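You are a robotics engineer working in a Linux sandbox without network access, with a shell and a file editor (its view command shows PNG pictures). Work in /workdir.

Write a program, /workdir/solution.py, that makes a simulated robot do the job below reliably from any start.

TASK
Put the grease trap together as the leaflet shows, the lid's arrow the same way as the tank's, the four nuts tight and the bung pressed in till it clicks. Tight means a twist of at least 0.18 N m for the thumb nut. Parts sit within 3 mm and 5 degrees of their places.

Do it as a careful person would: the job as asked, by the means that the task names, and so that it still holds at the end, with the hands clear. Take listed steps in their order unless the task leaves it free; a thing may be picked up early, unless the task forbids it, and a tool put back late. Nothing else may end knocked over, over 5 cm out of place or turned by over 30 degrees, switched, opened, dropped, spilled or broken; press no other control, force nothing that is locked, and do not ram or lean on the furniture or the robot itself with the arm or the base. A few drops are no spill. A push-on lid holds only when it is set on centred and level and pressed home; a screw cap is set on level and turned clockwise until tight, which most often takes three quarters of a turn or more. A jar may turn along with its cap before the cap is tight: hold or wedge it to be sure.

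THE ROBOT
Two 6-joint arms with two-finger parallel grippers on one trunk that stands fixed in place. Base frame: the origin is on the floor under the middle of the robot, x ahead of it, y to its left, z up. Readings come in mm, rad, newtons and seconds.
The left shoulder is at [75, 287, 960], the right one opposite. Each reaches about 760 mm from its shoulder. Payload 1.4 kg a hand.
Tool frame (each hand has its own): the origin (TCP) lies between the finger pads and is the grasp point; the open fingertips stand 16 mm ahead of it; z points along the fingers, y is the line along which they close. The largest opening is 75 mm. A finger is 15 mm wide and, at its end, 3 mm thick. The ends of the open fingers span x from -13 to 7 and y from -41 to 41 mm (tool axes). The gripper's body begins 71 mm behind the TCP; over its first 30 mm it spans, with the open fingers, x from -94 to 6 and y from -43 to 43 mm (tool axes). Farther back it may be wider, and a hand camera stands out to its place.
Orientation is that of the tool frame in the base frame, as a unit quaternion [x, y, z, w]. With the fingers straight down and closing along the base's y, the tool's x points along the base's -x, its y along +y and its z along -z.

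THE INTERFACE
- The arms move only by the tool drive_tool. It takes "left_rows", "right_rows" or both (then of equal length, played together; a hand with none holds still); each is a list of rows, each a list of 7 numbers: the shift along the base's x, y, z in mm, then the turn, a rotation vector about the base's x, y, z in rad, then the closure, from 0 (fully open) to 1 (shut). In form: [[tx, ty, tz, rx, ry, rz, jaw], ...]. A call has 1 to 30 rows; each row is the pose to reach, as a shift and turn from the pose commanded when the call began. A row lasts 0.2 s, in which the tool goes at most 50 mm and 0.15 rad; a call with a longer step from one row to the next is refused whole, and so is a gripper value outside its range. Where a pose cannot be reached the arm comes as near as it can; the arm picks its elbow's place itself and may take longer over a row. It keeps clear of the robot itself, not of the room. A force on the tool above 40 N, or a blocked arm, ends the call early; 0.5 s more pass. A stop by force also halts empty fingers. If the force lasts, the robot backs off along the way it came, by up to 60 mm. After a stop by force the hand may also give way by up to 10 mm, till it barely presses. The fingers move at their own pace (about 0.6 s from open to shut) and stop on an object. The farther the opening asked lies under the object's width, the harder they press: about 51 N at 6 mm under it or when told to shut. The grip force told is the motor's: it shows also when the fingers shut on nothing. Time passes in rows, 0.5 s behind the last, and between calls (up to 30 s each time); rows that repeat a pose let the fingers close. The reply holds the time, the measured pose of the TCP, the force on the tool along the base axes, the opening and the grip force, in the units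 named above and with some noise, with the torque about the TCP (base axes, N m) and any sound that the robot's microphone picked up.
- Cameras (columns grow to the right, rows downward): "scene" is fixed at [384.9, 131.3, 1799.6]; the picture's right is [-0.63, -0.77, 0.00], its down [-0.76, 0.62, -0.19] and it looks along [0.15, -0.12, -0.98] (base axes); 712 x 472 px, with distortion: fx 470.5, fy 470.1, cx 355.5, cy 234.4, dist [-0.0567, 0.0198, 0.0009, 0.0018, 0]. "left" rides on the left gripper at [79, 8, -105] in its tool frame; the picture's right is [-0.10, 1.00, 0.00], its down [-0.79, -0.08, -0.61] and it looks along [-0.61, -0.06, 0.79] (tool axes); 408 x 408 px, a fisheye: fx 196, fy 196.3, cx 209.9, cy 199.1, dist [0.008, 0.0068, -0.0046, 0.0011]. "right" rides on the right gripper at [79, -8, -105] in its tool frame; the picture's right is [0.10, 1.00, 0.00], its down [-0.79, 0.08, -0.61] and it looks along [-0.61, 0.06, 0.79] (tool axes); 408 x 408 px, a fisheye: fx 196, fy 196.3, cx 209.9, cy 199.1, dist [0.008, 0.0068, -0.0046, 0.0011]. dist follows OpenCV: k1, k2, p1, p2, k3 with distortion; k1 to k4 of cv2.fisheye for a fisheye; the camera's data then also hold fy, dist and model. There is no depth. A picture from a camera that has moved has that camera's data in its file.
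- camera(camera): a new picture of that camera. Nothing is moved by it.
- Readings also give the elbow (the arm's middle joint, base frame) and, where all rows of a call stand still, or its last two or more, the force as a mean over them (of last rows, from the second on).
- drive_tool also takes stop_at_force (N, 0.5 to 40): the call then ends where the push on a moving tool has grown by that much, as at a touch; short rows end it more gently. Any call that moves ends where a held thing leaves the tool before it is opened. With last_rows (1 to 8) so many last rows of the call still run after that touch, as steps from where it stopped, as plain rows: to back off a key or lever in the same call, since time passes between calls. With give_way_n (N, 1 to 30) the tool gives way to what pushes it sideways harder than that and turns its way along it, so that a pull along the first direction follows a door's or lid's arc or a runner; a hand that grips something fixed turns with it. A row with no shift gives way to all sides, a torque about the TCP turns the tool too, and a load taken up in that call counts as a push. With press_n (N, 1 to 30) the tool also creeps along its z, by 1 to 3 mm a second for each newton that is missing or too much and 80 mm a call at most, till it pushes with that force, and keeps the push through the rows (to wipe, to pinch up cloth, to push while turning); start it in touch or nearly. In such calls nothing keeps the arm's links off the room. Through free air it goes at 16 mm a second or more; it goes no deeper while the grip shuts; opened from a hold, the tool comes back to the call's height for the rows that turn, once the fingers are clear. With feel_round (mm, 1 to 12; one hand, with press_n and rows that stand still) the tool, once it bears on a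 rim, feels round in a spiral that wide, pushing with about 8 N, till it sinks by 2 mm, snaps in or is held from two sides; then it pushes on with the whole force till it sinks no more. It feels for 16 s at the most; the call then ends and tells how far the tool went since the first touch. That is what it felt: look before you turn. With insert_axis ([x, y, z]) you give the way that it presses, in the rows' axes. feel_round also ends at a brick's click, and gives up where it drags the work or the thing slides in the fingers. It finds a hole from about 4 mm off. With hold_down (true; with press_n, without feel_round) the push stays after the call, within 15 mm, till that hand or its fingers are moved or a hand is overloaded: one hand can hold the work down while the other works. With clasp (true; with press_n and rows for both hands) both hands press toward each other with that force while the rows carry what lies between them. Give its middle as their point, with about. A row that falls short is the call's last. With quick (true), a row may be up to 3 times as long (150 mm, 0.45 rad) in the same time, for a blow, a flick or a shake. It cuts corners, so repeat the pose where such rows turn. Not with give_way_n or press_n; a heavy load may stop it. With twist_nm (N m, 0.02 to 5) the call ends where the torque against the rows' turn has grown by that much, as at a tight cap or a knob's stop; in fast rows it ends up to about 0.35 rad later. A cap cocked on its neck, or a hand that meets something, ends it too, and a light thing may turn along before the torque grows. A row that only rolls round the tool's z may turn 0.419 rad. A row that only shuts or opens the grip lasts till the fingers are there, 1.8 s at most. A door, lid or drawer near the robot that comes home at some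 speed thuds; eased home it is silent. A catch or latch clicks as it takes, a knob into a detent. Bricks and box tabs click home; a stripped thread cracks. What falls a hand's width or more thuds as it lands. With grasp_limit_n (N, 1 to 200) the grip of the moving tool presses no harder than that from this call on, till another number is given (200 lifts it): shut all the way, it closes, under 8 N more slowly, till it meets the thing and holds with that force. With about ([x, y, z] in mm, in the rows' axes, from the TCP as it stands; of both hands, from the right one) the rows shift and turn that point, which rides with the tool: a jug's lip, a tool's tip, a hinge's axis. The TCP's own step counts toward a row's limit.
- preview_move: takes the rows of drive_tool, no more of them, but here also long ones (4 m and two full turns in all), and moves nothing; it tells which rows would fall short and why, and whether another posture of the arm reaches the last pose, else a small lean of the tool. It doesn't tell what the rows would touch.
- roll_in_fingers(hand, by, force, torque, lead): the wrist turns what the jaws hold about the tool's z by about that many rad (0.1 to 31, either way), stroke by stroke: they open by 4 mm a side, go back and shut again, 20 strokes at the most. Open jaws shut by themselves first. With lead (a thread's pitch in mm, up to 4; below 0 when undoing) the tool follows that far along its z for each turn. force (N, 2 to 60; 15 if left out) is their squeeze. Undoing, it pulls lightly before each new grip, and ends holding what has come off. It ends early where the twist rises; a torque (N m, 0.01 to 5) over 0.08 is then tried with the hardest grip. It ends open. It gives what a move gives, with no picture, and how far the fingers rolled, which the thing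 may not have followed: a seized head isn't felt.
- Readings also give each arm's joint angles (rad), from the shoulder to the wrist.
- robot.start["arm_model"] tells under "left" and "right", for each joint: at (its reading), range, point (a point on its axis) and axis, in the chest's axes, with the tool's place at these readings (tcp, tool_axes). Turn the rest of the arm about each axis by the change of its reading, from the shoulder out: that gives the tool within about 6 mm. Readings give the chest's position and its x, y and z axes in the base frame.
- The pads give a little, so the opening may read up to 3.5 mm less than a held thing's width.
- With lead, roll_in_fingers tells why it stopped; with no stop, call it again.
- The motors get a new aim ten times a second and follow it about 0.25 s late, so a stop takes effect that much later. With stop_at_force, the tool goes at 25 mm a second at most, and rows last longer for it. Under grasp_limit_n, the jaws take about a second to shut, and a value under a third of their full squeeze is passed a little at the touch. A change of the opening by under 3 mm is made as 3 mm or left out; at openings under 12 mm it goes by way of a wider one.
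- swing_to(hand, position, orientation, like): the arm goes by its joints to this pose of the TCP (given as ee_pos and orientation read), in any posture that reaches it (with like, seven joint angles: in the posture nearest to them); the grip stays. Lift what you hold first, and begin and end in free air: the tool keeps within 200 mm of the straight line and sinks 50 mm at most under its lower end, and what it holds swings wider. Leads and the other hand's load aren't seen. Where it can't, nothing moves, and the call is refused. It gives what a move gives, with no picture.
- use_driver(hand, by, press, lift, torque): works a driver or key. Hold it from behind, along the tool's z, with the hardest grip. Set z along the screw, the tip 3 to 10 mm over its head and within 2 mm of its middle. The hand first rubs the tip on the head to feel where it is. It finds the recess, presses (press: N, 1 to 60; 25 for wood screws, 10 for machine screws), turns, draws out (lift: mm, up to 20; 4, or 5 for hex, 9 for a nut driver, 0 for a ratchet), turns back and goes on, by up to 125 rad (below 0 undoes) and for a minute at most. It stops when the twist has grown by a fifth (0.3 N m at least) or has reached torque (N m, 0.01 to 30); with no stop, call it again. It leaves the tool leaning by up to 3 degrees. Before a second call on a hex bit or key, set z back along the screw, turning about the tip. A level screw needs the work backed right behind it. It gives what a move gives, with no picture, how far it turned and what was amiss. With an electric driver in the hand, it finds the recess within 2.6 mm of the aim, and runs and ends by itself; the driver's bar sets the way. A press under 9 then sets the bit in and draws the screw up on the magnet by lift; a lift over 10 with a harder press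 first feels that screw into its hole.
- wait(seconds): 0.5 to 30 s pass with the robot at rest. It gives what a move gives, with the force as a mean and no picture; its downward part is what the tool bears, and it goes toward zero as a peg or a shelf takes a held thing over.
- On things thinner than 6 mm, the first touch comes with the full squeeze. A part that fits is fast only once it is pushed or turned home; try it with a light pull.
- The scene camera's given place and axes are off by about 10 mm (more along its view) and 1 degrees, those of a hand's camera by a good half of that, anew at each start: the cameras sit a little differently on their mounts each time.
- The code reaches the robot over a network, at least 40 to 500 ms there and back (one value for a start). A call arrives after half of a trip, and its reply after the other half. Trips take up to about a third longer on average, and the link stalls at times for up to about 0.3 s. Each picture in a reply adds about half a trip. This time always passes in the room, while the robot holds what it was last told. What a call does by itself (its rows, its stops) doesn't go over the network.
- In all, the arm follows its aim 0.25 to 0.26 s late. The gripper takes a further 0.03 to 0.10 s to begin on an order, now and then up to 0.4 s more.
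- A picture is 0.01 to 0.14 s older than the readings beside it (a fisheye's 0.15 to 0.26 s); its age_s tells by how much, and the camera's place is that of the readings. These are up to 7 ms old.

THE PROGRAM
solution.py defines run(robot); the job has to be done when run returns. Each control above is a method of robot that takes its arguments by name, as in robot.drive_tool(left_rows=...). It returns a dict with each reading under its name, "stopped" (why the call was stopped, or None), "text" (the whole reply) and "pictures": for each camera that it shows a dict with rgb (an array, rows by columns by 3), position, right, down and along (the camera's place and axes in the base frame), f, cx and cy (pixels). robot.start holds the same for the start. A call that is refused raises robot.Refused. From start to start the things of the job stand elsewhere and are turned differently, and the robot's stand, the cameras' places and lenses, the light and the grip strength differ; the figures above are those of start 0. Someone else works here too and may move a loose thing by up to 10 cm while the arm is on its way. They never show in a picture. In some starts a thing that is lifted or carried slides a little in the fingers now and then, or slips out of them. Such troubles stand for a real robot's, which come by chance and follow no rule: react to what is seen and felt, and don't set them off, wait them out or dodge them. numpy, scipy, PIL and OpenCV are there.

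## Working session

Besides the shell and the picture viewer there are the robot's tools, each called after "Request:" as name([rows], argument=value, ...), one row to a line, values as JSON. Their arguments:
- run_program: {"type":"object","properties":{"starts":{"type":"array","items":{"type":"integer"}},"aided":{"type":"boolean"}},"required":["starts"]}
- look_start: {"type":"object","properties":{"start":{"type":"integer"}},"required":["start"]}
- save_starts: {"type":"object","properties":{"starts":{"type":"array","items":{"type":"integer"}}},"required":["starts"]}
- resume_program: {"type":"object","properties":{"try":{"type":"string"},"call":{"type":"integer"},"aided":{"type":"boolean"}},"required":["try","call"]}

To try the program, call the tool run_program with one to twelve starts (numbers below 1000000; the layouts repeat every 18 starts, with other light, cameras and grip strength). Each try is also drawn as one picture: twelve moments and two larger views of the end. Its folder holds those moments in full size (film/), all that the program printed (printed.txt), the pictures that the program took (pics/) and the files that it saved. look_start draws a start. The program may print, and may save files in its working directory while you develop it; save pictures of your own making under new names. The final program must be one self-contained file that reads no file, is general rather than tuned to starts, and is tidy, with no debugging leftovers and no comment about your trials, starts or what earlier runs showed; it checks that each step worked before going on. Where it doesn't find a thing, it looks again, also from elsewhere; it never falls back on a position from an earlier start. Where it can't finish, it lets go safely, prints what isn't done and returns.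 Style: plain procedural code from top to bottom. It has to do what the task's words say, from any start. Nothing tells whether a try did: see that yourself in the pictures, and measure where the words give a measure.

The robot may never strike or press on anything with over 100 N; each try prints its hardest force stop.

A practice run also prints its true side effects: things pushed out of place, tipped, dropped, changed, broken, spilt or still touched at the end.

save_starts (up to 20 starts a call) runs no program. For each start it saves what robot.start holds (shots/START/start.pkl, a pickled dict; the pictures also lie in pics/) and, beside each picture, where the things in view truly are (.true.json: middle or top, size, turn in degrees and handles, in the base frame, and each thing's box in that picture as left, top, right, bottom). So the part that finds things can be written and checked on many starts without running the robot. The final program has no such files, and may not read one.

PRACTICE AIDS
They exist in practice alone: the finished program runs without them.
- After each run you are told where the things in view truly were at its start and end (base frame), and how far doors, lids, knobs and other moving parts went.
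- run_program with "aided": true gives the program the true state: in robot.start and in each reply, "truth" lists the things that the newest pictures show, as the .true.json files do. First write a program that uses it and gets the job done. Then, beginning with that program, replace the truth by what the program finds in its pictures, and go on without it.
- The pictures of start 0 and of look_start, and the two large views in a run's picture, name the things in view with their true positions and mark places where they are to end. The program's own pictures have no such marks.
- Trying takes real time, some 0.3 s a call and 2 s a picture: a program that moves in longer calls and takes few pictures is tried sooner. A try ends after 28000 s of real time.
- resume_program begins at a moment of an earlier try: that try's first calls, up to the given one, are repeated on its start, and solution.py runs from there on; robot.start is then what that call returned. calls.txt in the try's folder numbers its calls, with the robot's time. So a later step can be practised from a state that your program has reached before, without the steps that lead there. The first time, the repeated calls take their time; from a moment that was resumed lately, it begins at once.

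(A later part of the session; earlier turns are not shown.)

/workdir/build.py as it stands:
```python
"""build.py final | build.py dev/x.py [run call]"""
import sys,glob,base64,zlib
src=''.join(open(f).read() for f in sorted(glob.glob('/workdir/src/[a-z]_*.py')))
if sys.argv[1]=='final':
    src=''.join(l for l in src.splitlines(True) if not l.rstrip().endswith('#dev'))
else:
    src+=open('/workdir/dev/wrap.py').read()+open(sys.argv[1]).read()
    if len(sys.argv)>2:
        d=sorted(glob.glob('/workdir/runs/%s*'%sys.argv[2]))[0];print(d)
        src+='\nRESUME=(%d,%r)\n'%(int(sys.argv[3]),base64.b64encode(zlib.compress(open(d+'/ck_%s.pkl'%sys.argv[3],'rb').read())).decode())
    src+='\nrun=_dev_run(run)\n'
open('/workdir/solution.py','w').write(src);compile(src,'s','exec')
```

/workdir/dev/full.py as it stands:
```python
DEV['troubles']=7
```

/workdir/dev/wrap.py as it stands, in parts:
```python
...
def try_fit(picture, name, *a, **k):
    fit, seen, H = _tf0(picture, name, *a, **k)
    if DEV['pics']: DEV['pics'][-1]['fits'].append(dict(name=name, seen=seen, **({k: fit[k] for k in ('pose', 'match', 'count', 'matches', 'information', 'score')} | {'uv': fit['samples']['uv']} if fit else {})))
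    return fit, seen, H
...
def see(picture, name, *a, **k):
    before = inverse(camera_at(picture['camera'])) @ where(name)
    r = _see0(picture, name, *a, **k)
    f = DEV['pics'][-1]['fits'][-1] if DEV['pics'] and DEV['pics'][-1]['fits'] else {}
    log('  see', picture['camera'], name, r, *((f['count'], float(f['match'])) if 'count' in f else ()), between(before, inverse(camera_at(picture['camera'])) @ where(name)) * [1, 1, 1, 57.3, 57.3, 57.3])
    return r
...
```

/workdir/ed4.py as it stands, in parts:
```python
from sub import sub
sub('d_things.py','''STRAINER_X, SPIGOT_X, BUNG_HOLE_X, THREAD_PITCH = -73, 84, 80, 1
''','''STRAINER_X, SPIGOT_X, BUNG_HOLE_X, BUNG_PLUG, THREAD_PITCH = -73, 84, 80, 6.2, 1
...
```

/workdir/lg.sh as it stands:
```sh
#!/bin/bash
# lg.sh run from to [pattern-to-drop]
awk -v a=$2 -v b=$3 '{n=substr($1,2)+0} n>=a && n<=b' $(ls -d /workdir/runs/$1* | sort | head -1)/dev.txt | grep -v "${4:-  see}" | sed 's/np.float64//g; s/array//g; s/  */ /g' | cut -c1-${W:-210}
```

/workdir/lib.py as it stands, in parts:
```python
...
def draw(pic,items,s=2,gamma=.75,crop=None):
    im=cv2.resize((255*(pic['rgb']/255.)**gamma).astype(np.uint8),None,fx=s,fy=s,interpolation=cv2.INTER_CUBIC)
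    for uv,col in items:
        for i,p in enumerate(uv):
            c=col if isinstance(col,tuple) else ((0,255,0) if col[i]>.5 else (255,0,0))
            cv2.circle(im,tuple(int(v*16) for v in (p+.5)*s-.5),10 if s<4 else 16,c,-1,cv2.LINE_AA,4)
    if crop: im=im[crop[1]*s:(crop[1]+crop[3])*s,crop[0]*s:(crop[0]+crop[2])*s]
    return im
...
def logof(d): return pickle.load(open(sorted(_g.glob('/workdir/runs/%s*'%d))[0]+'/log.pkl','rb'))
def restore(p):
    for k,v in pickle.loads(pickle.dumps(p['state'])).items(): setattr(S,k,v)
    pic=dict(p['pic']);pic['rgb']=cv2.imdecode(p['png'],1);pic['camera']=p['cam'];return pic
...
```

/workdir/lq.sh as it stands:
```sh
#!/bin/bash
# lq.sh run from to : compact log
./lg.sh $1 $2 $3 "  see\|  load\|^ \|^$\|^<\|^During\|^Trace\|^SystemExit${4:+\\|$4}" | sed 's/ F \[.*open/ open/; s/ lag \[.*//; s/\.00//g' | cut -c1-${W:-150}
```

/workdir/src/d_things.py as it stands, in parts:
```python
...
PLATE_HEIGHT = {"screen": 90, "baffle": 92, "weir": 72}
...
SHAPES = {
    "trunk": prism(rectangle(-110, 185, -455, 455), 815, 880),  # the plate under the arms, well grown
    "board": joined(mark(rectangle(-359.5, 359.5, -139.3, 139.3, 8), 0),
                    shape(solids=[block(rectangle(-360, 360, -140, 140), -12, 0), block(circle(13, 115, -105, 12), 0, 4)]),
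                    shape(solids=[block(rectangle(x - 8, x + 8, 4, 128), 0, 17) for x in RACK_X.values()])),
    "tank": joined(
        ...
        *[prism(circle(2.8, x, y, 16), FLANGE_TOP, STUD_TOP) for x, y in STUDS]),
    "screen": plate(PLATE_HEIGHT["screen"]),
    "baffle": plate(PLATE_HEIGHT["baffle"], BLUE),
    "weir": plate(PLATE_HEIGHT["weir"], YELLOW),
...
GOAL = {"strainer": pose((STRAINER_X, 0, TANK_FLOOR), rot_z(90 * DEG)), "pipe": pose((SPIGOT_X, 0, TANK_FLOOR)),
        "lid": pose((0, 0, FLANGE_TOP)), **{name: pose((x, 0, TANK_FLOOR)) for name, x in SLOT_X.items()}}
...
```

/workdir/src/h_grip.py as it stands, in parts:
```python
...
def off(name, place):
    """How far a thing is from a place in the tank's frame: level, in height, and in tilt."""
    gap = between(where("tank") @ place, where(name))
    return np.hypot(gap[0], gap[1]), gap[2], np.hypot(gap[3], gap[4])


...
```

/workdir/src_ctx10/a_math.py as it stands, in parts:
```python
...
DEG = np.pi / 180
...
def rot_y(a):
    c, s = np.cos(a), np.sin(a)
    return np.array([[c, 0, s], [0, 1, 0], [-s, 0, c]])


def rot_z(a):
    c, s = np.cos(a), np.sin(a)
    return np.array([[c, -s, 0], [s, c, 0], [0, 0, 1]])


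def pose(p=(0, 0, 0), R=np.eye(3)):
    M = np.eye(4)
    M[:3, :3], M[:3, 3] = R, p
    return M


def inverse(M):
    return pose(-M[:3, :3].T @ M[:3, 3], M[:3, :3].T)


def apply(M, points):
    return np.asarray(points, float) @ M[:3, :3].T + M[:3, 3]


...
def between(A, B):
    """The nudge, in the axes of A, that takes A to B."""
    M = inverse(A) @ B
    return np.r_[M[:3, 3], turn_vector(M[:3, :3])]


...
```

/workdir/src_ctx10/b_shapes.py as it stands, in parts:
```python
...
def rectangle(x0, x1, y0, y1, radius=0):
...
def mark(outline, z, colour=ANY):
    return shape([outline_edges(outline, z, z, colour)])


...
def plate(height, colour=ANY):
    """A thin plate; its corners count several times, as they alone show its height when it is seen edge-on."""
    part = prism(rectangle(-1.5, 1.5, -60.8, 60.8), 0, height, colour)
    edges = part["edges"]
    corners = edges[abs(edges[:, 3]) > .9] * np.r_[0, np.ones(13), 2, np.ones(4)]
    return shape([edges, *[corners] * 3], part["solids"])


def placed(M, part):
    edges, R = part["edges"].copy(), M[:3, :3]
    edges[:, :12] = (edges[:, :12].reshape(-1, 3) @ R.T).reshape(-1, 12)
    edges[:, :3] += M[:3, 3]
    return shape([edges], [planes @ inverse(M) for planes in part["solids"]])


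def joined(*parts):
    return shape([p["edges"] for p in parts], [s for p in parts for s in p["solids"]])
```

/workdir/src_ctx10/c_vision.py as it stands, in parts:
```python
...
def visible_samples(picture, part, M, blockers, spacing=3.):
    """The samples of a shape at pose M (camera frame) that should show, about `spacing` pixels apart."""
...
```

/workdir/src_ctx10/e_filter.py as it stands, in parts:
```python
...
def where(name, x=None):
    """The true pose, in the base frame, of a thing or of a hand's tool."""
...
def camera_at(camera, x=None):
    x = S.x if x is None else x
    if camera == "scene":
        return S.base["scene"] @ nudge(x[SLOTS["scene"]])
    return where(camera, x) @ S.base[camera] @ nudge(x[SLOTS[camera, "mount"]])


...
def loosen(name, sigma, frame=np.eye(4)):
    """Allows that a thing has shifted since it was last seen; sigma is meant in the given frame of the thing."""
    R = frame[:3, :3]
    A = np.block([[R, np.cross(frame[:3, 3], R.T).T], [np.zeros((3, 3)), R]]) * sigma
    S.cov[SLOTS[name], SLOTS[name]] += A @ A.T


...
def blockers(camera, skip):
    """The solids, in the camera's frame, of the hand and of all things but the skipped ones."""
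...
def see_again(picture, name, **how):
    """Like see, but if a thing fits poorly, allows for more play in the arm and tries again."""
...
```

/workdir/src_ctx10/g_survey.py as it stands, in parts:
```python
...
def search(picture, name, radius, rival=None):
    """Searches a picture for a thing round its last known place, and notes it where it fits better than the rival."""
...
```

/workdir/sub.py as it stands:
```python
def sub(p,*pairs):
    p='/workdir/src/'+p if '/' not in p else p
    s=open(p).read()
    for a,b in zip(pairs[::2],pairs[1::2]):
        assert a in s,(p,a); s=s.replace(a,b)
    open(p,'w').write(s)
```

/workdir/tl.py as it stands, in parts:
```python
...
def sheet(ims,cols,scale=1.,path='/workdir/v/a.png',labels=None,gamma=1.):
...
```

View /workdir/v/a.png

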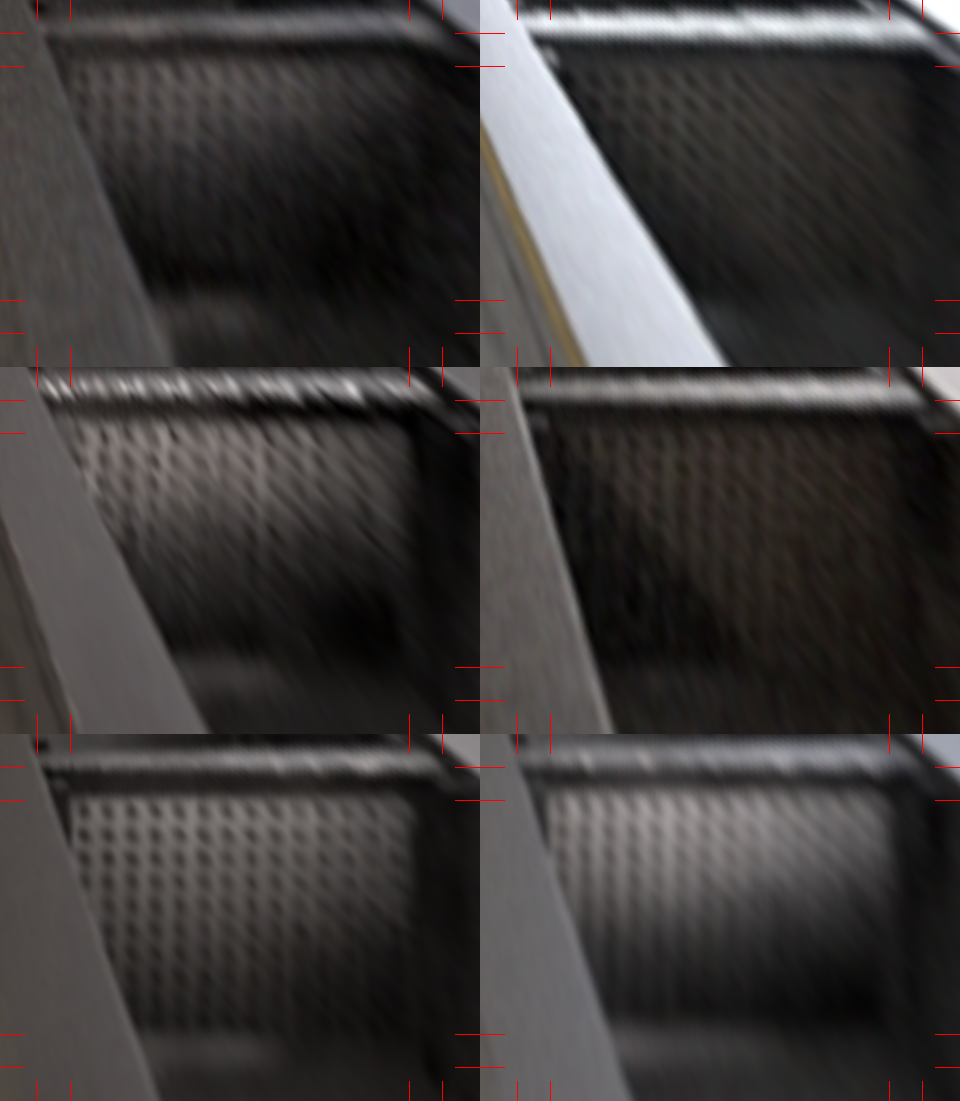

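```bash
cd /workdir && python3 - <<'E'
from sub import sub
sub('d_things.py','''    "screen": plate(PLATE_HEIGHT["screen"]),
''','''    "screen": joined(plate(PLATE_HEIGHT["screen"]),
                     *[placed(pose(R=rot_z(turn) @ rot_y(-90 * DEG)), mark(rectangle(11, 81, -51, 51), 1.5))
                       for turn in (0, np.pi)]),
''')
E
cat > s52.py <<'E'
from lib import *
import sys,re,glob
new=SHAPES['screen'];old=plate(90)
for d in sorted(glob.glob('runs/03[6-9]*')):
    run=d[5:]
    try: txt=open(d+'/dev.txt').read()
    except: continue
    m=re.search(r'== done screen',txt)
    ns=[int(x) for x in re.findall(r'\[(\d+)\] left ',txt[:m.start()] if m else '')]
    if not ns: continue
    L=logof(run)
    for n in ns:
        p=[p for p in L['pics'] if p['n']==n][0];out=[]
        for part in (old,new):
            pic=restore(p);loosen("tank", (.4, .4, 0, 0, 0, .1 * DEG));see_again(pic,'tank')
            f,seen,H=try_fit(pic,'screen',part);see(pic,'screen',part)
            out+=['%d %.2f %.1f'%(f['count'],f['match'],f['score']),np.array(off('screen',GOAL['screen']))*(1,1,57)]
        print(run,n,*out)
E
head -30 lib.py; python3 s52.py
```

```text
import glob as _g, sys as _s
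for _f in sorted(_g.glob('/workdir/src/[a-y]_*.py')): exec(compile(open(_f).read(),_f,'exec'))
from tl import load,sheet,rundir
def draw(pic,items,s=2,gamma=.75,crop=None):
    im=cv2.resize((255*(pic['rgb']/255.)**gamma).astype(np.uint8),None,fx=s,fy=s,interpolation=cv2.INTER_CUBIC)
    for uv,col in items:
        for i,p in enumerate(uv):
            c=col if isinstance(col,tuple) else ((0,255,0) if col[i]>.5 else (255,0,0))
            cv2.circle(im,tuple(int(v*16) for v in (p+.5)*s-.5),10 if s<4 else 16,c,-1,cv2.LINE_AA,4)
    if crop: im=im[crop[1]*s:(crop[1]+crop[3])*s,crop[0]*s:(crop[0]+crop[2])*s]
    return im
def truth_pose(l,name,k=0,z=752.):
    t=[t for t in l['truth'] if name in t['name']][k]
    return pose(t['centre'][:2]+[z],rot_z(t['yaw']*DEG))
def adj(M):
    R,p=M[:3,:3],M[:3,3];A=np.zeros((6,6));A[:3,:3]=A[3:,3:]=R;A[:3,3:]=np.cross(p,R.T).T;return A
def ortho(pic,M,o,ex,ey,w,h,s):
    a,b=np.meshgrid(np.arange(0,w,1/s),np.arange(0,h,1/s))
    P=np.array(o)+a[...,None]*np.array(ex)+b[...,None]*np.array(ey)
    uv=project(pic,apply(M,P)).astype(np.float32)
    return cv2.remap(pic['rgb'],uv[...,0],uv[...,1],cv2.INTER_CUBIC)
import pickle
from tl import plot
def logof(d): return pickle.load(open(sorted(_g.glob('/workdir/runs/%s*'%d))[0]+'/log.pkl','rb'))
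def restore(p):
    for k,v in pickle.loads(pickle.dumps(p['state'])).items(): setattr(S,k,v)
    pic=dict(p['pic']);pic['rgb']=cv2.imdecode(p['png'],1);pic['camera']=p['cam'];return pic
class _Fake:
    def __init__(s,n): s.start=pickle.load(open('/workdir/shots/%d/start.pkl'%n,'rb'))
LAY=pickle.load(open('/workdir/lay.pkl','rb'))Traceback (most recent call last):
  File "/workdir/s52.py", line 15, in <module>
    pic=restore(p);loosen("tank", (.4, .4, 0, 0, 0, .1 * DEG));see_again(pic,'tank')
                                                               ~~~~~~~~~^^^^^^^^^^^^
  File "/workdir/src/e_filter.py", line 205, in see_again
    found = see(picture, name, least=GOOD_MATCH, **how)
  File "/workdir/src/e_filter.py", line 194, in see
    fit, seen, H = try_fit(picture, name, part, skip)
                   ~~~~~~~^^^^^^^^^^^^^^^^^^^^^^^^^^^
  File "/workdir/src/e_filter.py", line 188, in try_fit
    fit = fit_shape(picture, part or SHAPES[name], seen, cov, blockers(camera, (name, *skip)))
                                                              ~~~~~~~~^^^^^^^^^^^^^^^^^^^^^^^
  File "/workdir/src/e_filter.py", line 174, in blockers
    solids = [planes @ inverse(where(name)) @ eye for name in S.parent if name not in (*skip, "trunk")
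                               ~~~~~^^^^^^
  File "/workdir/src/e_filter.py", line 97, in where
    return local_pose(name, x) if parent is None else where(parent, x) @ local_pose(name, x)
                                                                         ~~~~~~~~~~^^^^^^^^^
  File "/workdir/src/e_filter.py", line 87, in local_pose
    return S.base[name] @ nudge((S.x if x is None else x)[SLOTS[name]])
                          ~~~~~^^^^^^^^^^^^^^^^^^^^^^^^^^^^^^^^^^^^^^^^
  File "/workdir/src/a_math.py", line 53, in nudge
    return pose(v[:3], cv2.Rodrigues(np.array(v[3:6], float))[0])
                       ~~~~~~~~~~~~~^^^^^^^^^^^^^^^^^^^^^^^^^
cv2.error: OpenCV(4.12.0) /io/opencv/modules/calib3d/src/calibration_base.cpp:131: error: (-2:Unspecified error) in function 'void cv::Rodrigues(cv::InputArray, cv::OutputArray, cv::OutputArray)'
> Input matrix must be 1x3 or 3x1 for a rotation vector, or 3x3 for a rotation matrix:
>     '((srcSz == Size(3, 1) || srcSz == Size(1, 3)) && srccn == 1) || (srcSz == Size(1, 1) && srccn == 3) || (srcSz == Size(3, 3) && srccn == 1)'
> where
>     'srcSz' is [1 x 0]
```

```bash
cd /workdir && sed -i "s/runs\/03\[6-9\]\*/runs\/039*/" s52.py && python3 s52.py
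```

```text
039_start112 41 57 0.79 13.2 [0.19 0.35 0.29] 112 0.79 26.7 [0.1  0.46 0.25]
039_start113 89 42 0.84 9.4 [0.67 1.45 0.72] 87 0.68 11.9 [0.4  1.17 0.12]
039_start116 40 43 0.84 11.5 [0.36 0.56 0.11] 87 0.82 21.9 [0.26 0.43 0.14]
039_start119 71 66 0.81 8.8 [ 0.75 -1.04  0.91] 110 0.71 16.6 [0.44 0.44 0.61]
039_start122 61 49 0.81 13.1 [0.12 0.45 0.15] 105 0.78 25.5 [0.17 0.34 0.28]
039_start125 46 51 0.79 10.9 [0.42 0.94 0.28] 106 0.80 28.4 [0.09 0.72 0.35]
039_start125 48 105 0.86 29.2 [0.22 0.58 0.07] 110 0.85 31.3 [0.19 0.58 0.09]
039_start125 88 47 0.79 11.3 [0.2  0.75 0.44] 102 0.81 27.4 [0.11 0.77 0.36]
```

```bash
cd /workdir && python3 chk.py | grep -v "unused local"; python3 build.py dev/full.py
```

```text
unused globals ['run', 'solid_table']
S never set set() S never read set()
lines 2079 longest 132 >125: 3
```

Request:
run_program(starts=[108,109,110,111,114,117], aided=true)

```text
start 108: the program ran to its end; ended at 1874 s after 1052 calls; force stops 0; side effects: none; picture: runs/042_start108/film.png
truly, at the start (base frame, mm): grease trap tank middle [565.0, -80.0, 818.0], turned -93.0 degrees; perforated screen middle [576.0, -371.0, 797.0], turned -93.0 degrees; arched baffle middle [580.0, -271.0, 798.0], turned -93.0 degrees; low weir middle [578.0, -321.0, 788.0], turned -93.0 degrees; crumb strainer middle [438.0, -290.0, 798.0], turned -3.0 degrees; outlet pipe middle [433.0, -400.0, 792.0], turned -93.0 degrees; trap lid middle [534.0, 183.0, 768.0], turned -3.0 degrees; thumb nut middle [423.0, 51.0, 761.0], turned -93.0 degrees; thumb nut middle [421.0, -9.0, 761.0], turned -93.0 degrees; thumb nut middle [418.0, -69.0, 761.0], turned -93.0 degrees; thumb nut middle [415.0, -129.0, 761.0], turned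 -93.0 degrees; inspection bung middle [413.0, -189.0, 765.0], turned -93.0 degrees; white parts board middle [523.0, -78.0, 754.0], turned -93.0 degrees
truly, at the end (base frame, mm): grease trap tank middle [561.0, -57.0, 818.0], turned -93.0 degrees; trap lid middle [561.0, -57.0, 881.0], turned -93.0 degrees; thumb nut middle [492.0, 54.0, 880.0], turned -151.0 degrees; thumb nut middle [482.0, -162.0, 880.0], turned 143.0 degrees; thumb nut middle [630.0, -168.0, 880.0], turned -139.0 degrees; thumb nut middle [640.0, 47.0, 880.0], turned -162.0 degrees; inspection bung middle [557.0, -137.0, 877.0], turned -93.0 degrees
screen: the screen does not slide down its slot
screen: the screen does not slide down its slot
strainer: the strainer has moved
nut 4: tightened with 0.48 N m
nut 3: tightened with 0.51 N m
nut 2: tightened with 0.55 N m
nut 1: tightened with 0.57 N m
The grease trap is put together.

start 109: the program ran to its end; ended at 1283 s after 827 calls; force stops 0; side effects: none; picture: runs/042_start109/film.png
truly, at the start (base frame, mm): grease trap tank middle [463.0, 373.0, 818.0], turned -46.0 degrees; perforated screen middle [682.0, 182.0, 797.0], turned -46.0 degrees; arched baffle middle [613.0, 254.0, 798.0], turned -46.0 degrees; low weir middle [648.0, 218.0, 788.0], turned -46.0 degrees; crumb strainer middle [529.0, 137.0, 798.0], turned 44.0 degrees; outlet pipe middle [606.0, 59.0, 792.0], turned -46.0 degrees; trap lid middle [250.0, 531.0, 768.0], turned 44.0 degrees; thumb nut middle [270.0, 360.0, 761.0], turned -46.0 degrees; thumb nut middle [312.0, 317.0, 761.0], turned -46.0 degrees; thumb nut middle [354.0, 274.0, 761.0], turned -46.0 degrees; thumb nut middle [396.0, 231.0, 761.0], turned -46.0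 degrees; inspection bung middle [438.0, 188.0, 765.0], turned -46.0 degrees; white parts board middle [433.0, 344.0, 754.0], turned -46.0 degrees
truly, at the end (base frame, mm): grease trap tank middle [463.0, 373.0, 818.0], turned -46.0 degrees; trap lid middle [463.0, 373.0, 881.0], turned -46.0 degrees; thumb nut middle [334.0, 399.0, 880.0], turned -160.0 degrees; thumb nut middle [485.0, 244.0, 880.0], turned -98.0 degrees; thumb nut middle [591.0, 347.0, 880.0], turned -64.0 degrees; thumb nut middle [440.0, 502.0, 880.0], turned -80.0 degrees; inspection bung middle [519.0, 316.0, 877.0], turned -90.0 degrees; white parts board middle [433.0, 344.0, 754.0], turned -46.0 degrees; tart middle [200.0, 741.0, 754.0], turned -168.0 degrees; grease trap leaflet middle [604.0, 667.0, 873.0], turned -30.0 degrees
strainer: the strainer has moved
nut 4: tightened with 0.39 N m
nut 3: tightened with 0.27 N m
nut 2: tightened with 0.46 N m
near left nut: the nut does not find its stud
near left nut: the nut does not find its stud
nut 1: tightened with 0.50 N m
The grease trap is put together.

start 110: the program ran to its end; ended at 1278 s after 706 calls; force stops 0; side effects: none; picture: runs/042_start110/film.png
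truly, at the start (base frame, mm): grease trap tank middle [470.0, 382.0, 818.0], turned -41.0 degrees; perforated screen middle [703.0, 208.0, 797.0], turned -41.0 degrees; arched baffle middle [628.0, 275.0, 798.0], turned -41.0 degrees; low weir middle [666.0, 241.0, 788.0], turned -41.0 degrees; crumb strainer middle [554.0, 152.0, 798.0], turned 49.0 degrees; outlet pipe middle [637.0, 79.0, 792.0], turned -41.0 degrees; trap lid middle [246.0, 524.0, 768.0], turned 49.0 degrees; thumb nut middle [279.0, 354.0, 761.0], turned -41.0 degrees; thumb nut middle [324.0, 315.0, 761.0], turned -41.0 degrees; thumb nut middle [369.0, 275.0, 761.0], turned -41.0 degrees; thumb nut middle [414.0, 235.0, 761.0], turned -41.0 degrees; inspection bung middle [459.0, 196.0, 765.0], turned -41.0 degrees; white parts board middle [442.0, 351.0, 754.0], turned -41.0 degrees; grease trap leaflet middle [545.0, 650.0, 873.0], turned -48.0 degrees
truly, at the end (base frame, mm): grease trap tank middle [470.0, 382.0, 818.0], turned -42.0 degrees; trap lid middle [469.0, 383.0, 881.0], turned -41.0 degrees; thumb nut middle [340.0, 398.0, 880.0], turned -36.0 degrees; thumb nut middle [501.0, 255.0, 880.0], turned -62.0 degrees; thumb nut middle [599.0, 366.0, 880.0], turned -65.0 degrees; thumb nut middle [438.0, 509.0, 880.0], turned -14.0 degrees; inspection bung middle [529.0, 330.0, 877.0], turned -12.0 degrees; white parts board middle [442.0, 351.0, 754.0], turned -41.0 degrees; grease trap leaflet middle [545.0, 650.0, 873.0], turned -48.0 degrees; tart middle [200.0, 741.0, 754.0], turned -168.0 degrees
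nut 4: tightened with 0.40 N m
nut 3: tightened with 0.52 N m
nut 2: tightened with 0.56 N m
nut 1: tightened with 0.58 N m
The grease trap is put together.

start 111: the program ran to its end; ended at 1254 s after 787 calls; force stops 0; side effects: none; picture: runs/042_start111/film.png
truly, at the start (base frame, mm): grease trap tank middle [480.0, 370.0, 818.0], turned -51.0 degrees; perforated screen middle [682.0, 161.0, 797.0], turned -51.0 degrees; arched baffle middle [619.0, 238.0, 798.0], turned -51.0 degrees; low weir middle [651.0, 200.0, 788.0], turned -51.0 degrees; crumb strainer middle [526.0, 129.0, 798.0], turned 39.0 degrees; outlet pipe middle [596.0, 44.0, 792.0], turned -51.0 degrees; trap lid middle [281.0, 545.0, 768.0], turned 39.0 degrees; thumb nut middle [287.0, 373.0, 761.0], turned -51.0 degrees; thumb nut middle [325.0, 327.0, 761.0], turned -51.0 degrees; thumb nut middle [363.0, 280.0, 761.0], turned -51.0 degrees; thumb nut middle [401.0, 234.0, 761.0], turned -51.0 degrees; inspection bung middle [439.0, 188.0, 765.0], turned -51.0 degrees; white parts board middle [447.0, 343.0, 754.0], turned -51.0 degrees
truly, at the end (base frame, mm): grease trap tank middle [479.0, 370.0, 818.0], turned -51.0 degrees; trap lid middle [480.0, 370.0, 881.0], turned -51.0 degrees; thumb nut middle [354.0, 406.0, 880.0], turned -27.0 degrees; thumb nut middle [491.0, 239.0, 880.0], turned -50.0 degrees; thumb nut middle [605.0, 333.0, 880.0], turned -112.0 degrees; thumb nut middle [468.0, 500.0, 880.0], turned -28.0 degrees; inspection bung middle [531.0, 308.0, 877.0], turned -20.0 degrees; white parts board middle [447.0, 343.0, 754.0], turned -51.0 degrees
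nut 4: tightened with 0.68 N m
nut 3: tightened with 0.37 N m
near right nut: the nut does not find its stud
nut 2: tightened with 0.35 N m
nut 1: tightened with 0.41 N m
The grease trap is put together.

start 114: the program ran to its end; ended at 1493 s after 947 calls; force stops 0; side effects: none; picture: runs/042_start114/film.png
truly, at the start (base frame, mm): grease trap tank middle [584.0, -67.0, 818.0], turned -95.0 degrees; perforated screen middle [583.0, -358.0, 797.0], turned -95.0 degrees; arched baffle middle [592.0, -258.0, 798.0], turned -95.0 degrees; low weir middle [588.0, -308.0, 788.0], turned -95.0 degrees; crumb strainer middle [449.0, -271.0, 798.0], turned -5.0 degrees; outlet pipe middle [440.0, -381.0, 792.0], turned -95.0 degrees; trap lid middle [564.0, 198.0, 768.0], turned -5.0 degrees; thumb nut middle [448.0, 70.0, 761.0], turned -95.0 degrees; thumb nut middle [443.0, 10.0, 761.0], turned -95.0 degrees; thumb nut middle [438.0, -50.0, 761.0], turned -95.0 degrees; thumb nut middle [433.0, -109.0, 761.0], turned -95.0 degrees; inspection bung middle [428.0, -169.0, 765.0], turned -95.0 degrees; white parts board middle [542.0, -63.0, 754.0], turned -95.0 degrees
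truly, at the end (base frame, mm): grease trap tank middle [581.0, -46.0, 818.0], turned -95.0 degrees; trap lid middle [582.0, -47.0, 881.0], turned -95.0 degrees; thumb nut middle [516.0, 67.0, 880.0], turned -178.0 degrees; thumb nut middle [498.0, -148.0, 880.0], turned 153.0 degrees; thumb nut middle [646.0, -160.0, 880.0], turned -148.0 degrees; thumb nut middle [664.0, 55.0, 880.0], turned 163.0 degrees; inspection bung middle [575.0, -127.0, 877.0], turned -80.0 degrees
nut 4: tightened with 0.56 N m
nut 3: tightened with 0.58 N m
nut 2: tightened with 0.56 N m
nut 1: tightened with 0.66 N m
The grease trap is put together.

start 117: the program ran to its end; ended at 1466 s after 1060 calls; force stops 0; side effects: none; picture: runs/042_start117/film.png
truly, at the start (base frame, mm): grease trap tank middle [569.0, -61.0, 818.0], turned -93.0 degrees; perforated screen middle [579.0, -352.0, 797.0], turned -93.0 degrees; arched baffle middle [584.0, -252.0, 798.0], turned -93.0 degrees; low weir middle [581.0, -302.0, 788.0], turned -93.0 degrees; crumb strainer middle [442.0, -270.0, 798.0], turned -3.0 degrees; outlet pipe middle [436.0, -380.0, 792.0], turned -93.0 degrees; trap lid middle [541.0, 202.0, 768.0], turned -3.0 degrees; thumb nut middle [429.0, 71.0, 761.0], turned -93.0 degrees; thumb nut middle [426.0, 11.0, 761.0], turned -93.0 degrees; thumb nut middle [423.0, -49.0, 761.0], turned -93.0 degrees; thumb nut middle [420.0, -109.0, 761.0], turned -93.0 degrees; inspection bung middle [417.0, -169.0, 765.0], turned -93.0 degrees; white parts board middle [527.0, -59.0, 754.0], turned -93.0 degrees
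truly, at the end (base frame, mm): grease trap tank middle [569.0, -43.0, 818.0], turned -93.0 degrees; trap lid middle [569.0, -43.0, 881.0], turned -94.0 degrees; thumb nut middle [488.0, -146.0, 880.0], turned 164.0 degrees; thumb nut middle [501.0, 69.0, 880.0], turned -84.0 degrees; thumb nut middle [636.0, -155.0, 880.0], turned -153.0 degrees; thumb nut middle [649.0, 60.0, 880.0], turned 177.0 degrees; inspection bung middle [563.0, -123.0, 877.0], turned -78.0 degrees
nut 4: tightened with 0.49 N m
nut 3: tightened with 0.49 N m
near right nut: the nut does not find its stud
near right nut: the nut does not find its stud
nut 1: tightened with 0.47 N m
nut 2: tightened with 0.61 N m
The grease trap is put together.
```

```bash
cd /workdir; cat > sumr.py <<'E'
import sys,glob,re
for d in sorted(sum((glob.glob('/workdir/runs/%s*'%a) for a in sys.argv[1:]),[])):
    L=open(d+'/dev.txt').read().split('\n');print('#',d[14:]);last={}
    for i,l in enumerate(L):
        l=re.sub(' +',' ',l)
        if '] truth ' in l and 'not shown' not in l: t=l
        if re.match(r'\[\d+\] left ',l):
            m=re.search(r'truth (\w+).*?\[(.*?)\] yaw (\S+) tilt (\d+)',t);last[m.group(1)]='%s(%s y%s t%s)'%(m.group(1),m.group(2).strip(),m.group(3),m.group(4))
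        if 'TROUBLE' in l or 'SLID' in l or 'EXC' in l or ('!!' in l and 'heard' not in l and 'allow' not in l): print('   ',l[:150])
    print('  ',*[v for k,v in last.items() if k not in('nut','bung','lid')])
E
python3 sumr.py 042
```

```text
# 042_start108
    [62] SLID [ 0.2 0.2 -7. -0.2 0.2 -0.1]
    [83] TROUBLE screen the screen does not slide down its slot
    [107] TROUBLE screen the screen does not slide down its slot
    [163] SLID [-0.2 0.3 -6.8 0.2 0.1 -0.2]
    [211] TROUBLE strainer the strainer has moved
    [232] SLID [-12.1 -0.2 -2.5 -0. 10.1 -0.2]
    [302] SLID [-0.6 0.2 -2.5 -0. 0.4 0. ]
    [342] SLID [-1.8 -0.1 -5.3 -0.2 3.6 -0.1]
   screen(-34.5 -0.5 18. y0.00 t0) baffle(10.7 1.1 18. y0.00 t0) weir(55.4 0.8 18. y0.00 t0) strainer(-73.8 0.3 18. y0.00 t0) pipe(84.5 0.7 18. y-30.00 t0)
# 042_start109
    [120] TROUBLE strainer the strainer has moved
    [638] TROUBLE near left nut the nut does not find its stud
    [662] TROUBLE near left nut the nut does not find its stud
   screen(-34.6 -1.3 18. y0.00 t0) baffle(10.6 -0.5 18. y0.00 t0) weir(55.2 -0.5 18. y0.00 t0) strainer(-71.4 0.9 18. y179.00 t0) pipe(84.1 0.8 18. y-15.00 t0)
# 042_start110
   screen(-34.7 0.3 18. y-1.00 t0) baffle(9.9 -0.7 18. y0.00 t0) weir(55.2 -1. 18. y0.00 t0) strainer(-72.3 -0.6 18. y179.00 t0) pipe(84.3 -0.9 18. y-16.00 t0)
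# 042_start111
    [513] TROUBLE near right nut the nut does not find its stud
   screen(-34.7 -1.5 18. y0.00 t0) baffle(10.8 -1. 18. y0.00 t0) weir(54.8 -0.6 18. y1.00 t0) strainer(-72.5 -0.5 18. y181.00 t0) pipe(83.9 0.3 18. y-30.00 t0)
# 042_start114
   screen(-34.7 -0.4 18. y0.00 t0) baffle(10.2 0.1 18. y0.00 t0) weir(55.1 0.5 18. y0.00 t0) strainer(-71.6 -1.4 18. y-2.00 t0) pipe(84.5 -0.1 18. y-46.00 t0)
# 042_start117
    [723] TROUBLE near right nut the nut does not find its stud
    [736] TROUBLE near right nut the nut does not find its stud
   screen(-35.7 0.4 18. y-1.00 t0) baffle(9.4 1.1 18. y-1.00 t0) weir(54.3 0.7 18. y-1.00 t0) strainer(-73.8 -0.7 18. y1.00 t0) pipe(83.7 -0.4 18. y-31.00 t0)
```

```bash
cd /workdir && W=150 ./lq.sh 042_start109 615 690 "plan\|closing\|turned" | head -60; echo; W=150 ./lq.sh 042_start117 700 760 "plan\|closing\|turned" | head -50
```

```text
[615] truth nut 1 [-124.7 -147.9 0. ] yaw 0 tilt 0 | belief [-125.4 -146.8 -0.2] yaw 0.1 tilt 0.0
[619] closed in [ 0.2 0.3 -0.6 -0.6 -0.5 0.2]
[619] == round nut 1 t=956 real=627
[620] shut open 26.20 grip 51.90
[621] lifted 0 27.12 [-0.4 0.4 -1.1 -0.3 -0.2 -0.2] open 26.20 grip 51.90
[623] truth nut 1 [-124.7 -146.4 41. ] yaw 1 tilt 2 | belief [-123.7 -146.2 40. ] yaw -74.8 tilt 1.4
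[623] == took nut 1 t=961 real=630
[626] truth nut 1 [-107.6 -76.8 154. ] yaw 76 tilt 1 | belief [-108.5 -75.5 153.7] yaw 0.6 tilt 0.6
[628] truth nut 1 [-106.9 -76.1 137. ] yaw 75 tilt 1 | belief [-107.7 -74.6 136.2] yaw 0.1 tilt 0.1
[630] truth nut 1 [-107.6 -74. 130. ] yaw 75 tilt 2 | belief [-108.3 -72.6 129.1] yaw 0.0 tilt 0.5
[630] on stud 1.48 -2.95 open 26.20 grip 51.90
[632] truth nut 1 [-107.6 -75.4 130. ] yaw 76 tilt 1 | belief [-107.8 -74.2 129.6] yaw 0.4 tilt 0.3
[632] on stud 0.34 -2.42 open 26.20 grip 52.20
[634] truth nut 1 [-108.3 -74.7 131. ] yaw 75 tilt 2 | belief [-108.5 -73.3 130. ] yaw -0.1 tilt 0.4
[634] on stud 0.94 -2.02 open 26.10 grip 51.90
[636] truth nut 1 [-107.6 -75.4 130. ] yaw 75 tilt 1 | belief [-108. -74.1 129.4] yaw 0.0 tilt 0.2
[636] on stud 0.10 -2.60 open 26.10 grip 52.40
[638] truth nut 1 [-107.6 -75.4 130. ] yaw 76 tilt 1 | belief [-107.8 -74. 129.5] yaw 0.4 tilt 0.2
[638] on stud 0.16 -2.51 open 26.10 grip 52.10
[638] TROUBLE near left nut the nut does not find its stud
[638] == trouble near left nut t=994 real=661
[639] holds 1.65 8.76 8.88
[642] truth nut 1 [-106.9 -76.1 157. ] yaw 75 tilt 1 | belief [-107.9 -74.9 156.8] yaw -0.1 tilt 0.2
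[644] truth nut 1 [-108.3 -77.6 136. ] yaw 75 tilt 1 | belief [-107.8 -75.6 135.1] yaw -0.4 tilt 0.3
[649] truth nut 1 [-109. -75.5 139. ] yaw 75 tilt 1 | belief [-108.9 -73.9 138.4] yaw -0.2 tilt 0.7
[652] truth nut 1 [-108.3 -76.1 138. ] yaw 75 tilt 1 | belief [-108.4 -74.5 137.1] yaw -0.3 tilt 0.5
[654] truth nut 1 [-108.3 -74.7 130. ] yaw 75 tilt 1 | belief [-108.7 -72.8 128.8] yaw 0.0 tilt 0.2
[654] on stud 1.41 -3.23 open 26.10 grip 52.40
[656] truth nut 1 [-107.6 -75.4 130. ] yaw 76 tilt 1 | belief [-108.1 -73.7 129.2] yaw 0.3 tilt 0.3
[656] on stud 0.25 -2.84 open 26.10 grip 51.80
[658] truth nut 1 [-107.6 -74. 130. ] yaw 75 tilt 1 | belief [-108.1 -71.9 128.9] yaw -0.0 tilt 0.5
[658] on stud 2.18 -3.12 open 26.10 grip 52
[660] truth nut 1 [-107.6 -75.4 130. ] yaw 75 tilt 1 | belief [-108.3 -73.5 128.6] yaw 0.3 tilt 0.3
[660] on stud 0.51 -3.43 open 26.10 grip 52.20
[662] truth nut 1 [-107.6 -74. 131. ] yaw 75 tilt 1 | belief [-108.1 -71.5 129.4] yaw 0.2 tilt 0.4
[662] on stud 2.54 -2.64 open 26.10 grip 52.30
[662] TROUBLE near left nut the nut does not find its stud
[662] == trouble near left nut t=1030 real=692
[672] crept 1.91
[677] truth nut 1 [-129.6 -150.1 0. ] yaw 0 tilt 0 | belief [-130.2 -148.9 -0.4] yaw -74.7 tilt 0.1
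[681] closed in [ 0.6 0.6 1.1 0. -0.1 0.1]
[681] == round nut 1 t=1060 real=707
[682] shut open 26.20 grip 51.70
[683] lifted 0 27.36 [ 0.3 -1.6 -1.4 0.3 -0.1 0.2] open 26.60 grip 51.30
[685] truth nut 1 [-129.7 -148.7 41. ] yaw 0 tilt 0 | belief [-130.6 -147.2 39.5] yaw 75.4 tilt 0.5
[685] == took nut 1 t=1065 real=710
[688] truth nut 1 [-109.7 -76.2 155. ] yaw -75 tilt 0 | belief [-109.8 -74.6 154.3] yaw 0.2 tilt 0.4
[690] truth nut 1 [-109. -75.5 136. ] yaw -75 tilt 0 | belief [-109.4 -73.8 134.8] yaw 0.0 tilt 0.4

[700] truth nut 1 [ -96.2 -152.2 24. ] yaw 0 tilt 2 | belief [ -98.5 -151.4 22.8] yaw 60.0 tilt 1.4
[700] == took nut 1 t=958 real=688
[703] truth nut 1 [110.3 -78.3 150. ] yaw -60 tilt 1 | belief [110.1 -75.3 149.1] yaw 0.1 tilt 0.8
[705] truth nut 1 [110.3 -79.3 134. ] yaw -60 tilt 1 | belief [109.3 -74.4 134.5] yaw -0.1 tilt 0.2
[710] truth nut 1 [110.3 -78.3 138. ] yaw -61 tilt 0 | belief [109.6 -74.8 136.7] yaw -0.6 tilt 0.2
[715] truth nut 1 [109.2 -77.4 132. ] yaw -60 tilt 0 | belief [107.7 -74.1 130.9] yaw 0.4 tilt 0.4
[720] truth nut 1 [109.3 -78.4 135. ] yaw -60 tilt 0 | belief [108.8 -74.6 133.7] yaw 0.3 tilt 0.6
[723] truth nut 1 [113.5 -83.2 127. ] yaw -60 tilt 2 | belief [112.8 -79.7 125.8] yaw -0.3 tilt 1.8
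[723] on stud 7.79 -6.21 open 26 grip 51
[723] TROUBLE near right nut the nut does not find its stud
[723] == trouble near right nut t=981 real=704
[724] holds 1.87 8.72 8.95
[727] truth nut 1 [108.2 -77.4 156. ] yaw -60 tilt 0 | belief [107.1 -73.1 153.8] yaw 0.1 tilt 0.1
[729] truth nut 1 [109.4 -81.4 135. ] yaw -60 tilt 1 | belief [108.6 -76.6 133.2] yaw -0.0 tilt 0.3
[732] truth nut 1 [110.3 -79.3 137. ] yaw -60 tilt 0 | belief [109. -75. 134.8] yaw -0.0 tilt 0.4
[734] truth nut 1 [109.3 -78.4 139. ] yaw -61 tilt 0 | belief [108.6 -74.4 137.1] yaw -0.5 tilt 0.5
[736] truth nut 1 [109.6 -85.4 127. ] yaw -60 tilt 2 | belief [109.2 -81.3 124.9] yaw -0.1 tilt 1.7
[736] on stud 7.69 -7.06 open 26 grip 50.80
[736] TROUBLE near right nut the nut does not find its stud
[736] == trouble near right nut t=994 real=714
[751] truth nut 1 [-108.6 -143.9 0. ] yaw 0 tilt 0 | belief [-109.1 -144.2 -0.7] yaw 59.8 tilt 0.2
```

```bash
cd /workdir && cat show.py; W=200 ./lg.sh 042_start117 676 722 "plan\|zzz" | grep -v "^ \|^$" | cut -c1-170 | head -70
```

```text
"""show.py run n1 n2 ... [crop=x,y,w,h] [s=2] [raw=1]"""
from lib import *
import sys
L=logof(sys.argv[1]);ns=[int(a) for a in sys.argv[2:] if '=' not in a];o=dict(a.split('=') for a in sys.argv[2:] if '=' in a)
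crop=eval(o['crop']) if 'crop' in o else None;s=int(o.get('s',1 if crop is None else 3));ims=[];lab=[]
for p in L['pics']:
    if p['n'] in ns or not ns:
        pic=restore(p);ims.append(draw(pic,[] if 'raw' in o else [(f['uv'],f['matches']) for f in p['fits'] if 'uv' in f],s,crop=crop));lab.append(p['n'])
sheet(ims,int(o.get('cols',min(len(ims),max(1,1700//ims[0].shape[1])))),labels=lab)
[676] turned 6.00 True 0.07 0.09 -0.77 [1.6 0. 0. ] open 26.50 grip 39.60 lag [ 7.7 36. -25.5 49.4 11. 19.4]
[676] truth nut 3 [108.3 72.8 119. ] yaw 63.00 tilt 0 | belief [106.9 75. 119.2] yaw 0.6 tilt 0.9
[678] see right tank True 135 0.86 [ 0.2 -0.5 0.4 0. 0. 0.1]
[678] see right lid True 282 0.86 [-0.2 -0.3 0.2 0. 0. 0.1]
[678] see right nut 3 True 56 0.87 [ 0. 0.1 0.1 -0. -0. 0. ]
[680] turned 6.17 True 0.48 0.54 -0.74 [1.1 2. 0. ] open 26.50 grip 39.00 lag [ 9.3 43.1 -32.6 53.2 22.9 52.1]
[680] truth nut 3 [108.3 72.8 119. ] yaw 3.00 tilt 0 | belief [106.9 75.1 119.3] yaw 0.6 tilt 0.9
[682] see right tank True 110 0.85 [-1.1 2.2 1.5 0.2 0.1 -0.1]
[682] see right lid True 300 0.87 [-0.2 0.5 0.4 0. 0. -0.2]
[682] see right nut 3 True 54 0.87 [ 0. 0. 0.3 0. -0. 0. ]
[684] turned 6.25 True 0.49 0.59 -0.72 [2.3 0.6 0. ] open 26.20 grip 35.90 lag [ 9.3 5.3 4.7 39.2 30.6 46.2]
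[684] truth nut 3 [108.3 72.8 119. ] yaw -53.00 tilt 0 | belief [106.9 75.1 119.3] yaw 0.6 tilt 0.9
[686] see right tank True 136 0.85 [ 0. 0.2 0.4 0.1 -0. 0.1]
[686] see right lid True 256 0.86 [-0.5 -0.2 -0.3 0. -0.1 0.1]
[686] see right nut 3 True 54 0.86 [-0.1 0. 0. -0. -0. 0. ]
[687] turned 6.33 True 0.23 0.35 -0.69 [2.6 1.8 0. ] open 26.20 grip 37.80 lag [ 6.9 4.4 13.6 32.7 13.1 24.8]
[687] truth nut 3 [108.3 72.8 119. ] yaw -56.00 tilt 0 | belief [106.9 75.1 119.3] yaw 0.6 tilt 0.9
[689] == done far right nut t=940 real=675
[689] == done sliding the tank's right end back t=940 real=675
[691] see right board True 476 0.85 [ 0.8 -0.2 0.3 0. -0.1 -0.1]
[691] see right board True 81 0.90 [ 0. -0.4 -0.1 -0. 0. -0. ]
[691] see right tank True 123 0.90 [-0.5 1.1 -0.1 0.1 0.1 -0.3]
[691] see right nut 1 True 45 0.90 [ 0.5 -0.7 -0.2 -0. -0. 0. ]
[693] see right board True 406 0.86 [ 0.2 -0.1 -0.2 -0. -0. -0. ]
[693] see right board True 60 0.90 [ 0. 0. 0. 0. 0. -0.]
[693] see right tank True 140 0.89 [-0.4 0.8 -0.4 0. 0.1 -0.1]
[693] see right nut 1 True 51 0.89 [-0. 0.2 -0.1 -0. -0. 0.1]
[694] truth nut 1 [-106.5 -145.8 0. ] yaw 0.00 tilt 0 | belief [-107.6 -145.3 -0.8] yaw 0.2 tilt 0.2
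[696] see right board True 318 0.86 [-0.3 0.3 0.4 0.1 0.1 0. ]
[696] see right board True 60 0.85 [-0.1 0.1 0. 0. 0. 0. ]
[696] see right tank True 99 0.90 [-0.2 0.4 0.2 0. 0. -0.1]
[696] see right nut 1 True 58 0.89 [-0.2 0.1 -0.1 0. -0. -0.1]
[696] closing in [ 0.3 -0.4 -1.4 0.2 -0.1 0.3] F [-3.3 -2.4 0.8] T [-5. 0. 2.] open 40.30 grip 0.10 lag [ 5.5 21.2 -22.7 -0.1 -8.4 1.6]
[696] closed in [ 0.3 -0.4 -1.4 0.2 -0.1 0.3]
[696] == round nut 1 t=954 real=685
[697] shut F [ 0.3 -0.3 0.4] T [-2. -2. -1.] open 26.00 grip 51.10 lag [ 5.3 21.7 -23.3 5.8 -2.9 2.5]
[698] lifted 0.00 21.58 [ 3.5 -1.1 3.4 -0.1 0.3 0.2] F [ 2. 2.8 -2.3] T [ 5. -3. -4.] open 26.00 grip 51.00 lag [ 0.9 -19.6 -18.1 10.9 0. 0.4]
[700] see right board True 353 0.87 [ 0.1 0. 0.2 0. -0. -0. ]
[700] see right board True 65 0.90 [ 0.1 -0. 0. 0. 0. -0. ]
[700] see right nut 1 True 48 0.90 [ 0. 0.1 -0.4 -0.1 -0.1 0. ]
[700] load nut 1 (48 0.90 18.0 [-0. 0.2 -0.2 -0. -0. 0. ]) (48 0.90 18.0 [-0. 0.2 -0.3 -0. -0. 0. ])
[700] load nut 1 (48 0.90 18.0 [-0. 0.2 -0.2 -0. -0. 0. ]) (47 0.90 17.6 [-0.2 1. -0.9 0.3 0. 0. ])
[700] truth nut 1 [ -96.2 -152.2 24. ] yaw 0.00 tilt 2 | belief [ -98.5 -151.4 22.8] yaw 60.0 tilt 1.4
[700] == took nut 1 t=958 real=688
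[702] see right board True 661 0.85 [-0.3 0. 0.1 0. 0.1 -0. ]
[702] see right board True 161 0.89 [-0.2 -0. -0.4 -0. 0. -0. ]
[702] see right lid True 243 0.85 [ 0.3 -0.1 0.5 0. 0. -0.2]
[702] see right tank True 171 0.85 [-0.2 -0.1 0. -0. 0. -0.1]
[703] see right tank True 139 0.85 [-0.5 0.4 0.1 -0. 0. -0.1]
[703] see right lid True 264 0.85 [ 0.2 0. 0.5 0. 0. -0.1]
[703] load nut 1 (47 0.89 16.7 [ 0.1 -0.4 0.2 -0. 0.1 0. ]) (48 0.89 16.9 [ 0.1 -0.4 0.2 -0. 0.1 -0. ])
[703] load nut 1 (47 0.89 16.7 [ 0.1 -0.4 0.2 -0. 0.1 0. ]) (52 0.89 18.9 [ 0.5 -2.3 1.5 -0.9 -0.1 -0. ])
[703] truth nut 1 [110.3 -78.3 150. ] yaw -60.00 tilt 1 | belief [110.1 -75.3 149.1] yaw 0.1 tilt 0.8
[705] see right tank True 195 0.84 [ 0.6 -0.6 -0.6 -0. -0. -0.1]
[705] see right lid True 253 0.84 [ 0.2 -0.2 -0.1 0. 0. -0. ]
[705] load nut 1 (48 0.90 18.4 [ 0.2 -0.3 0.1 -0.1 0.1 -0. ]) (48 0.90 18.4 [ 0.2 -0.2 0. -0.1 0.1 -0. ])
[705] load nut 1 (48 0.90 18.4 [ 0.2 -0.3 0.1 -0.1 0.1 -0. ]) (50 0.88 18.2 [ 0.5 -1.5 0.9 -0.5 -0. 0. ])
[705] truth nut 1 [110.3 -79.3 134. ] yaw -60.00 tilt 1 | belief [109.3 -74.4 134.5] yaw -0.1 tilt 0.2
[710] see right tank True 145 0.85 [-0.8 0.2 0.4 0. 0.1 -0. ]
[710] see right lid True 269 0.84 [0. 0. 0.5 0. 0. 0. ]
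[710] load nut 1 (48 0.90 18.0 [ 0.2 -0.3 0.1 -0.1 0.1 -0. ]) (48 0.90 18.1 [ 0.2 -0.2 0. -0.1 0.1 -0. ])
[710] load nut 1 (48 0.90 18.0 [ 0.2 -0.3 0.1 -0.1 0.1 -0. ]) (50 0.89 18.6 [ 0.5 -1.7 1. -0.9 -0.1 0. ])
[710] truth nut 1 [110.3 -78.3 138. ] yaw -61.00 tilt 0 | belief [109.6 -74.8 136.7] yaw -0.6 tilt 0.2
[715] see right tank True 164 0.85 [-0.1 -0.1 0.2 -0. 0. 0.1]
[715] see right lid True 241 0.84 [ 0. -0. 0.4 0. 0. -0. ]
[715] load nut 1 (47 0.89 17.2 [ 0.1 -0.3 0.1 -0. 0.1 -0. ]) (48 0.90 18.0 [ 0.1 -0.3 0.1 -0.1 0.1 -0. ])
[715] load nut 1 (47 0.89 17.2 [ 0.1 -0.3 0.1 -0. 0.1 -0. ]) (50 0.89 18.7 [ 0.5 -1.8 1.2 -0.7 -0.1 0. ])
[715] truth nut 1 [109.2 -77.4 132. ] yaw -60.00 tilt 0 | belief [107.7 -74.1 130.9] yaw 0.4 tilt 0.4
[720] see right tank True 173 0.84 [ 0. -0.3 0. -0. 0. 0. ]
[720] see right lid True 239 0.83 [ 0. -0. 0.3 0. 0. -0. ]
```

```bash
cd /workdir && cat > s53.py <<'E'
from lib import *
import sys
L=logof(sys.argv[1]);ims=[]
for p in L['pics']:
    if p['n'] in [int(a) for a in sys.argv[2:]]:
        pic=restore(p);raw=draw(pic,[],2)
        loosen("tank", (.4, .4, 0, 0, 0, .1 * DEG));see_again(pic,'tank');see(pic,'lid')
        it=[]
        for nm,col in (('tank',(0,255,255)),('lid',(0,255,0))):
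            s=visible_samples(pic,SHAPES[nm],inverse(camera_at(p['cam']))@where(nm),blockers(p['cam'],(nm,)));it.append((s['uv'],col))
        ims+=[raw,draw(pic,it,2)];print(between(where('tank'),where('lid'))*(1,1,1,57,57,57),apply(inverse(where('tank')),camera_at(p['cam'])[:3,3]))
sheet(ims,2)
E
python3 s53.py 042_start117 720
```

```text
[  0.67  -0.17 113.47  -0.    -0.1   -0.35] [ 142.66 -190.12  235.47]
```

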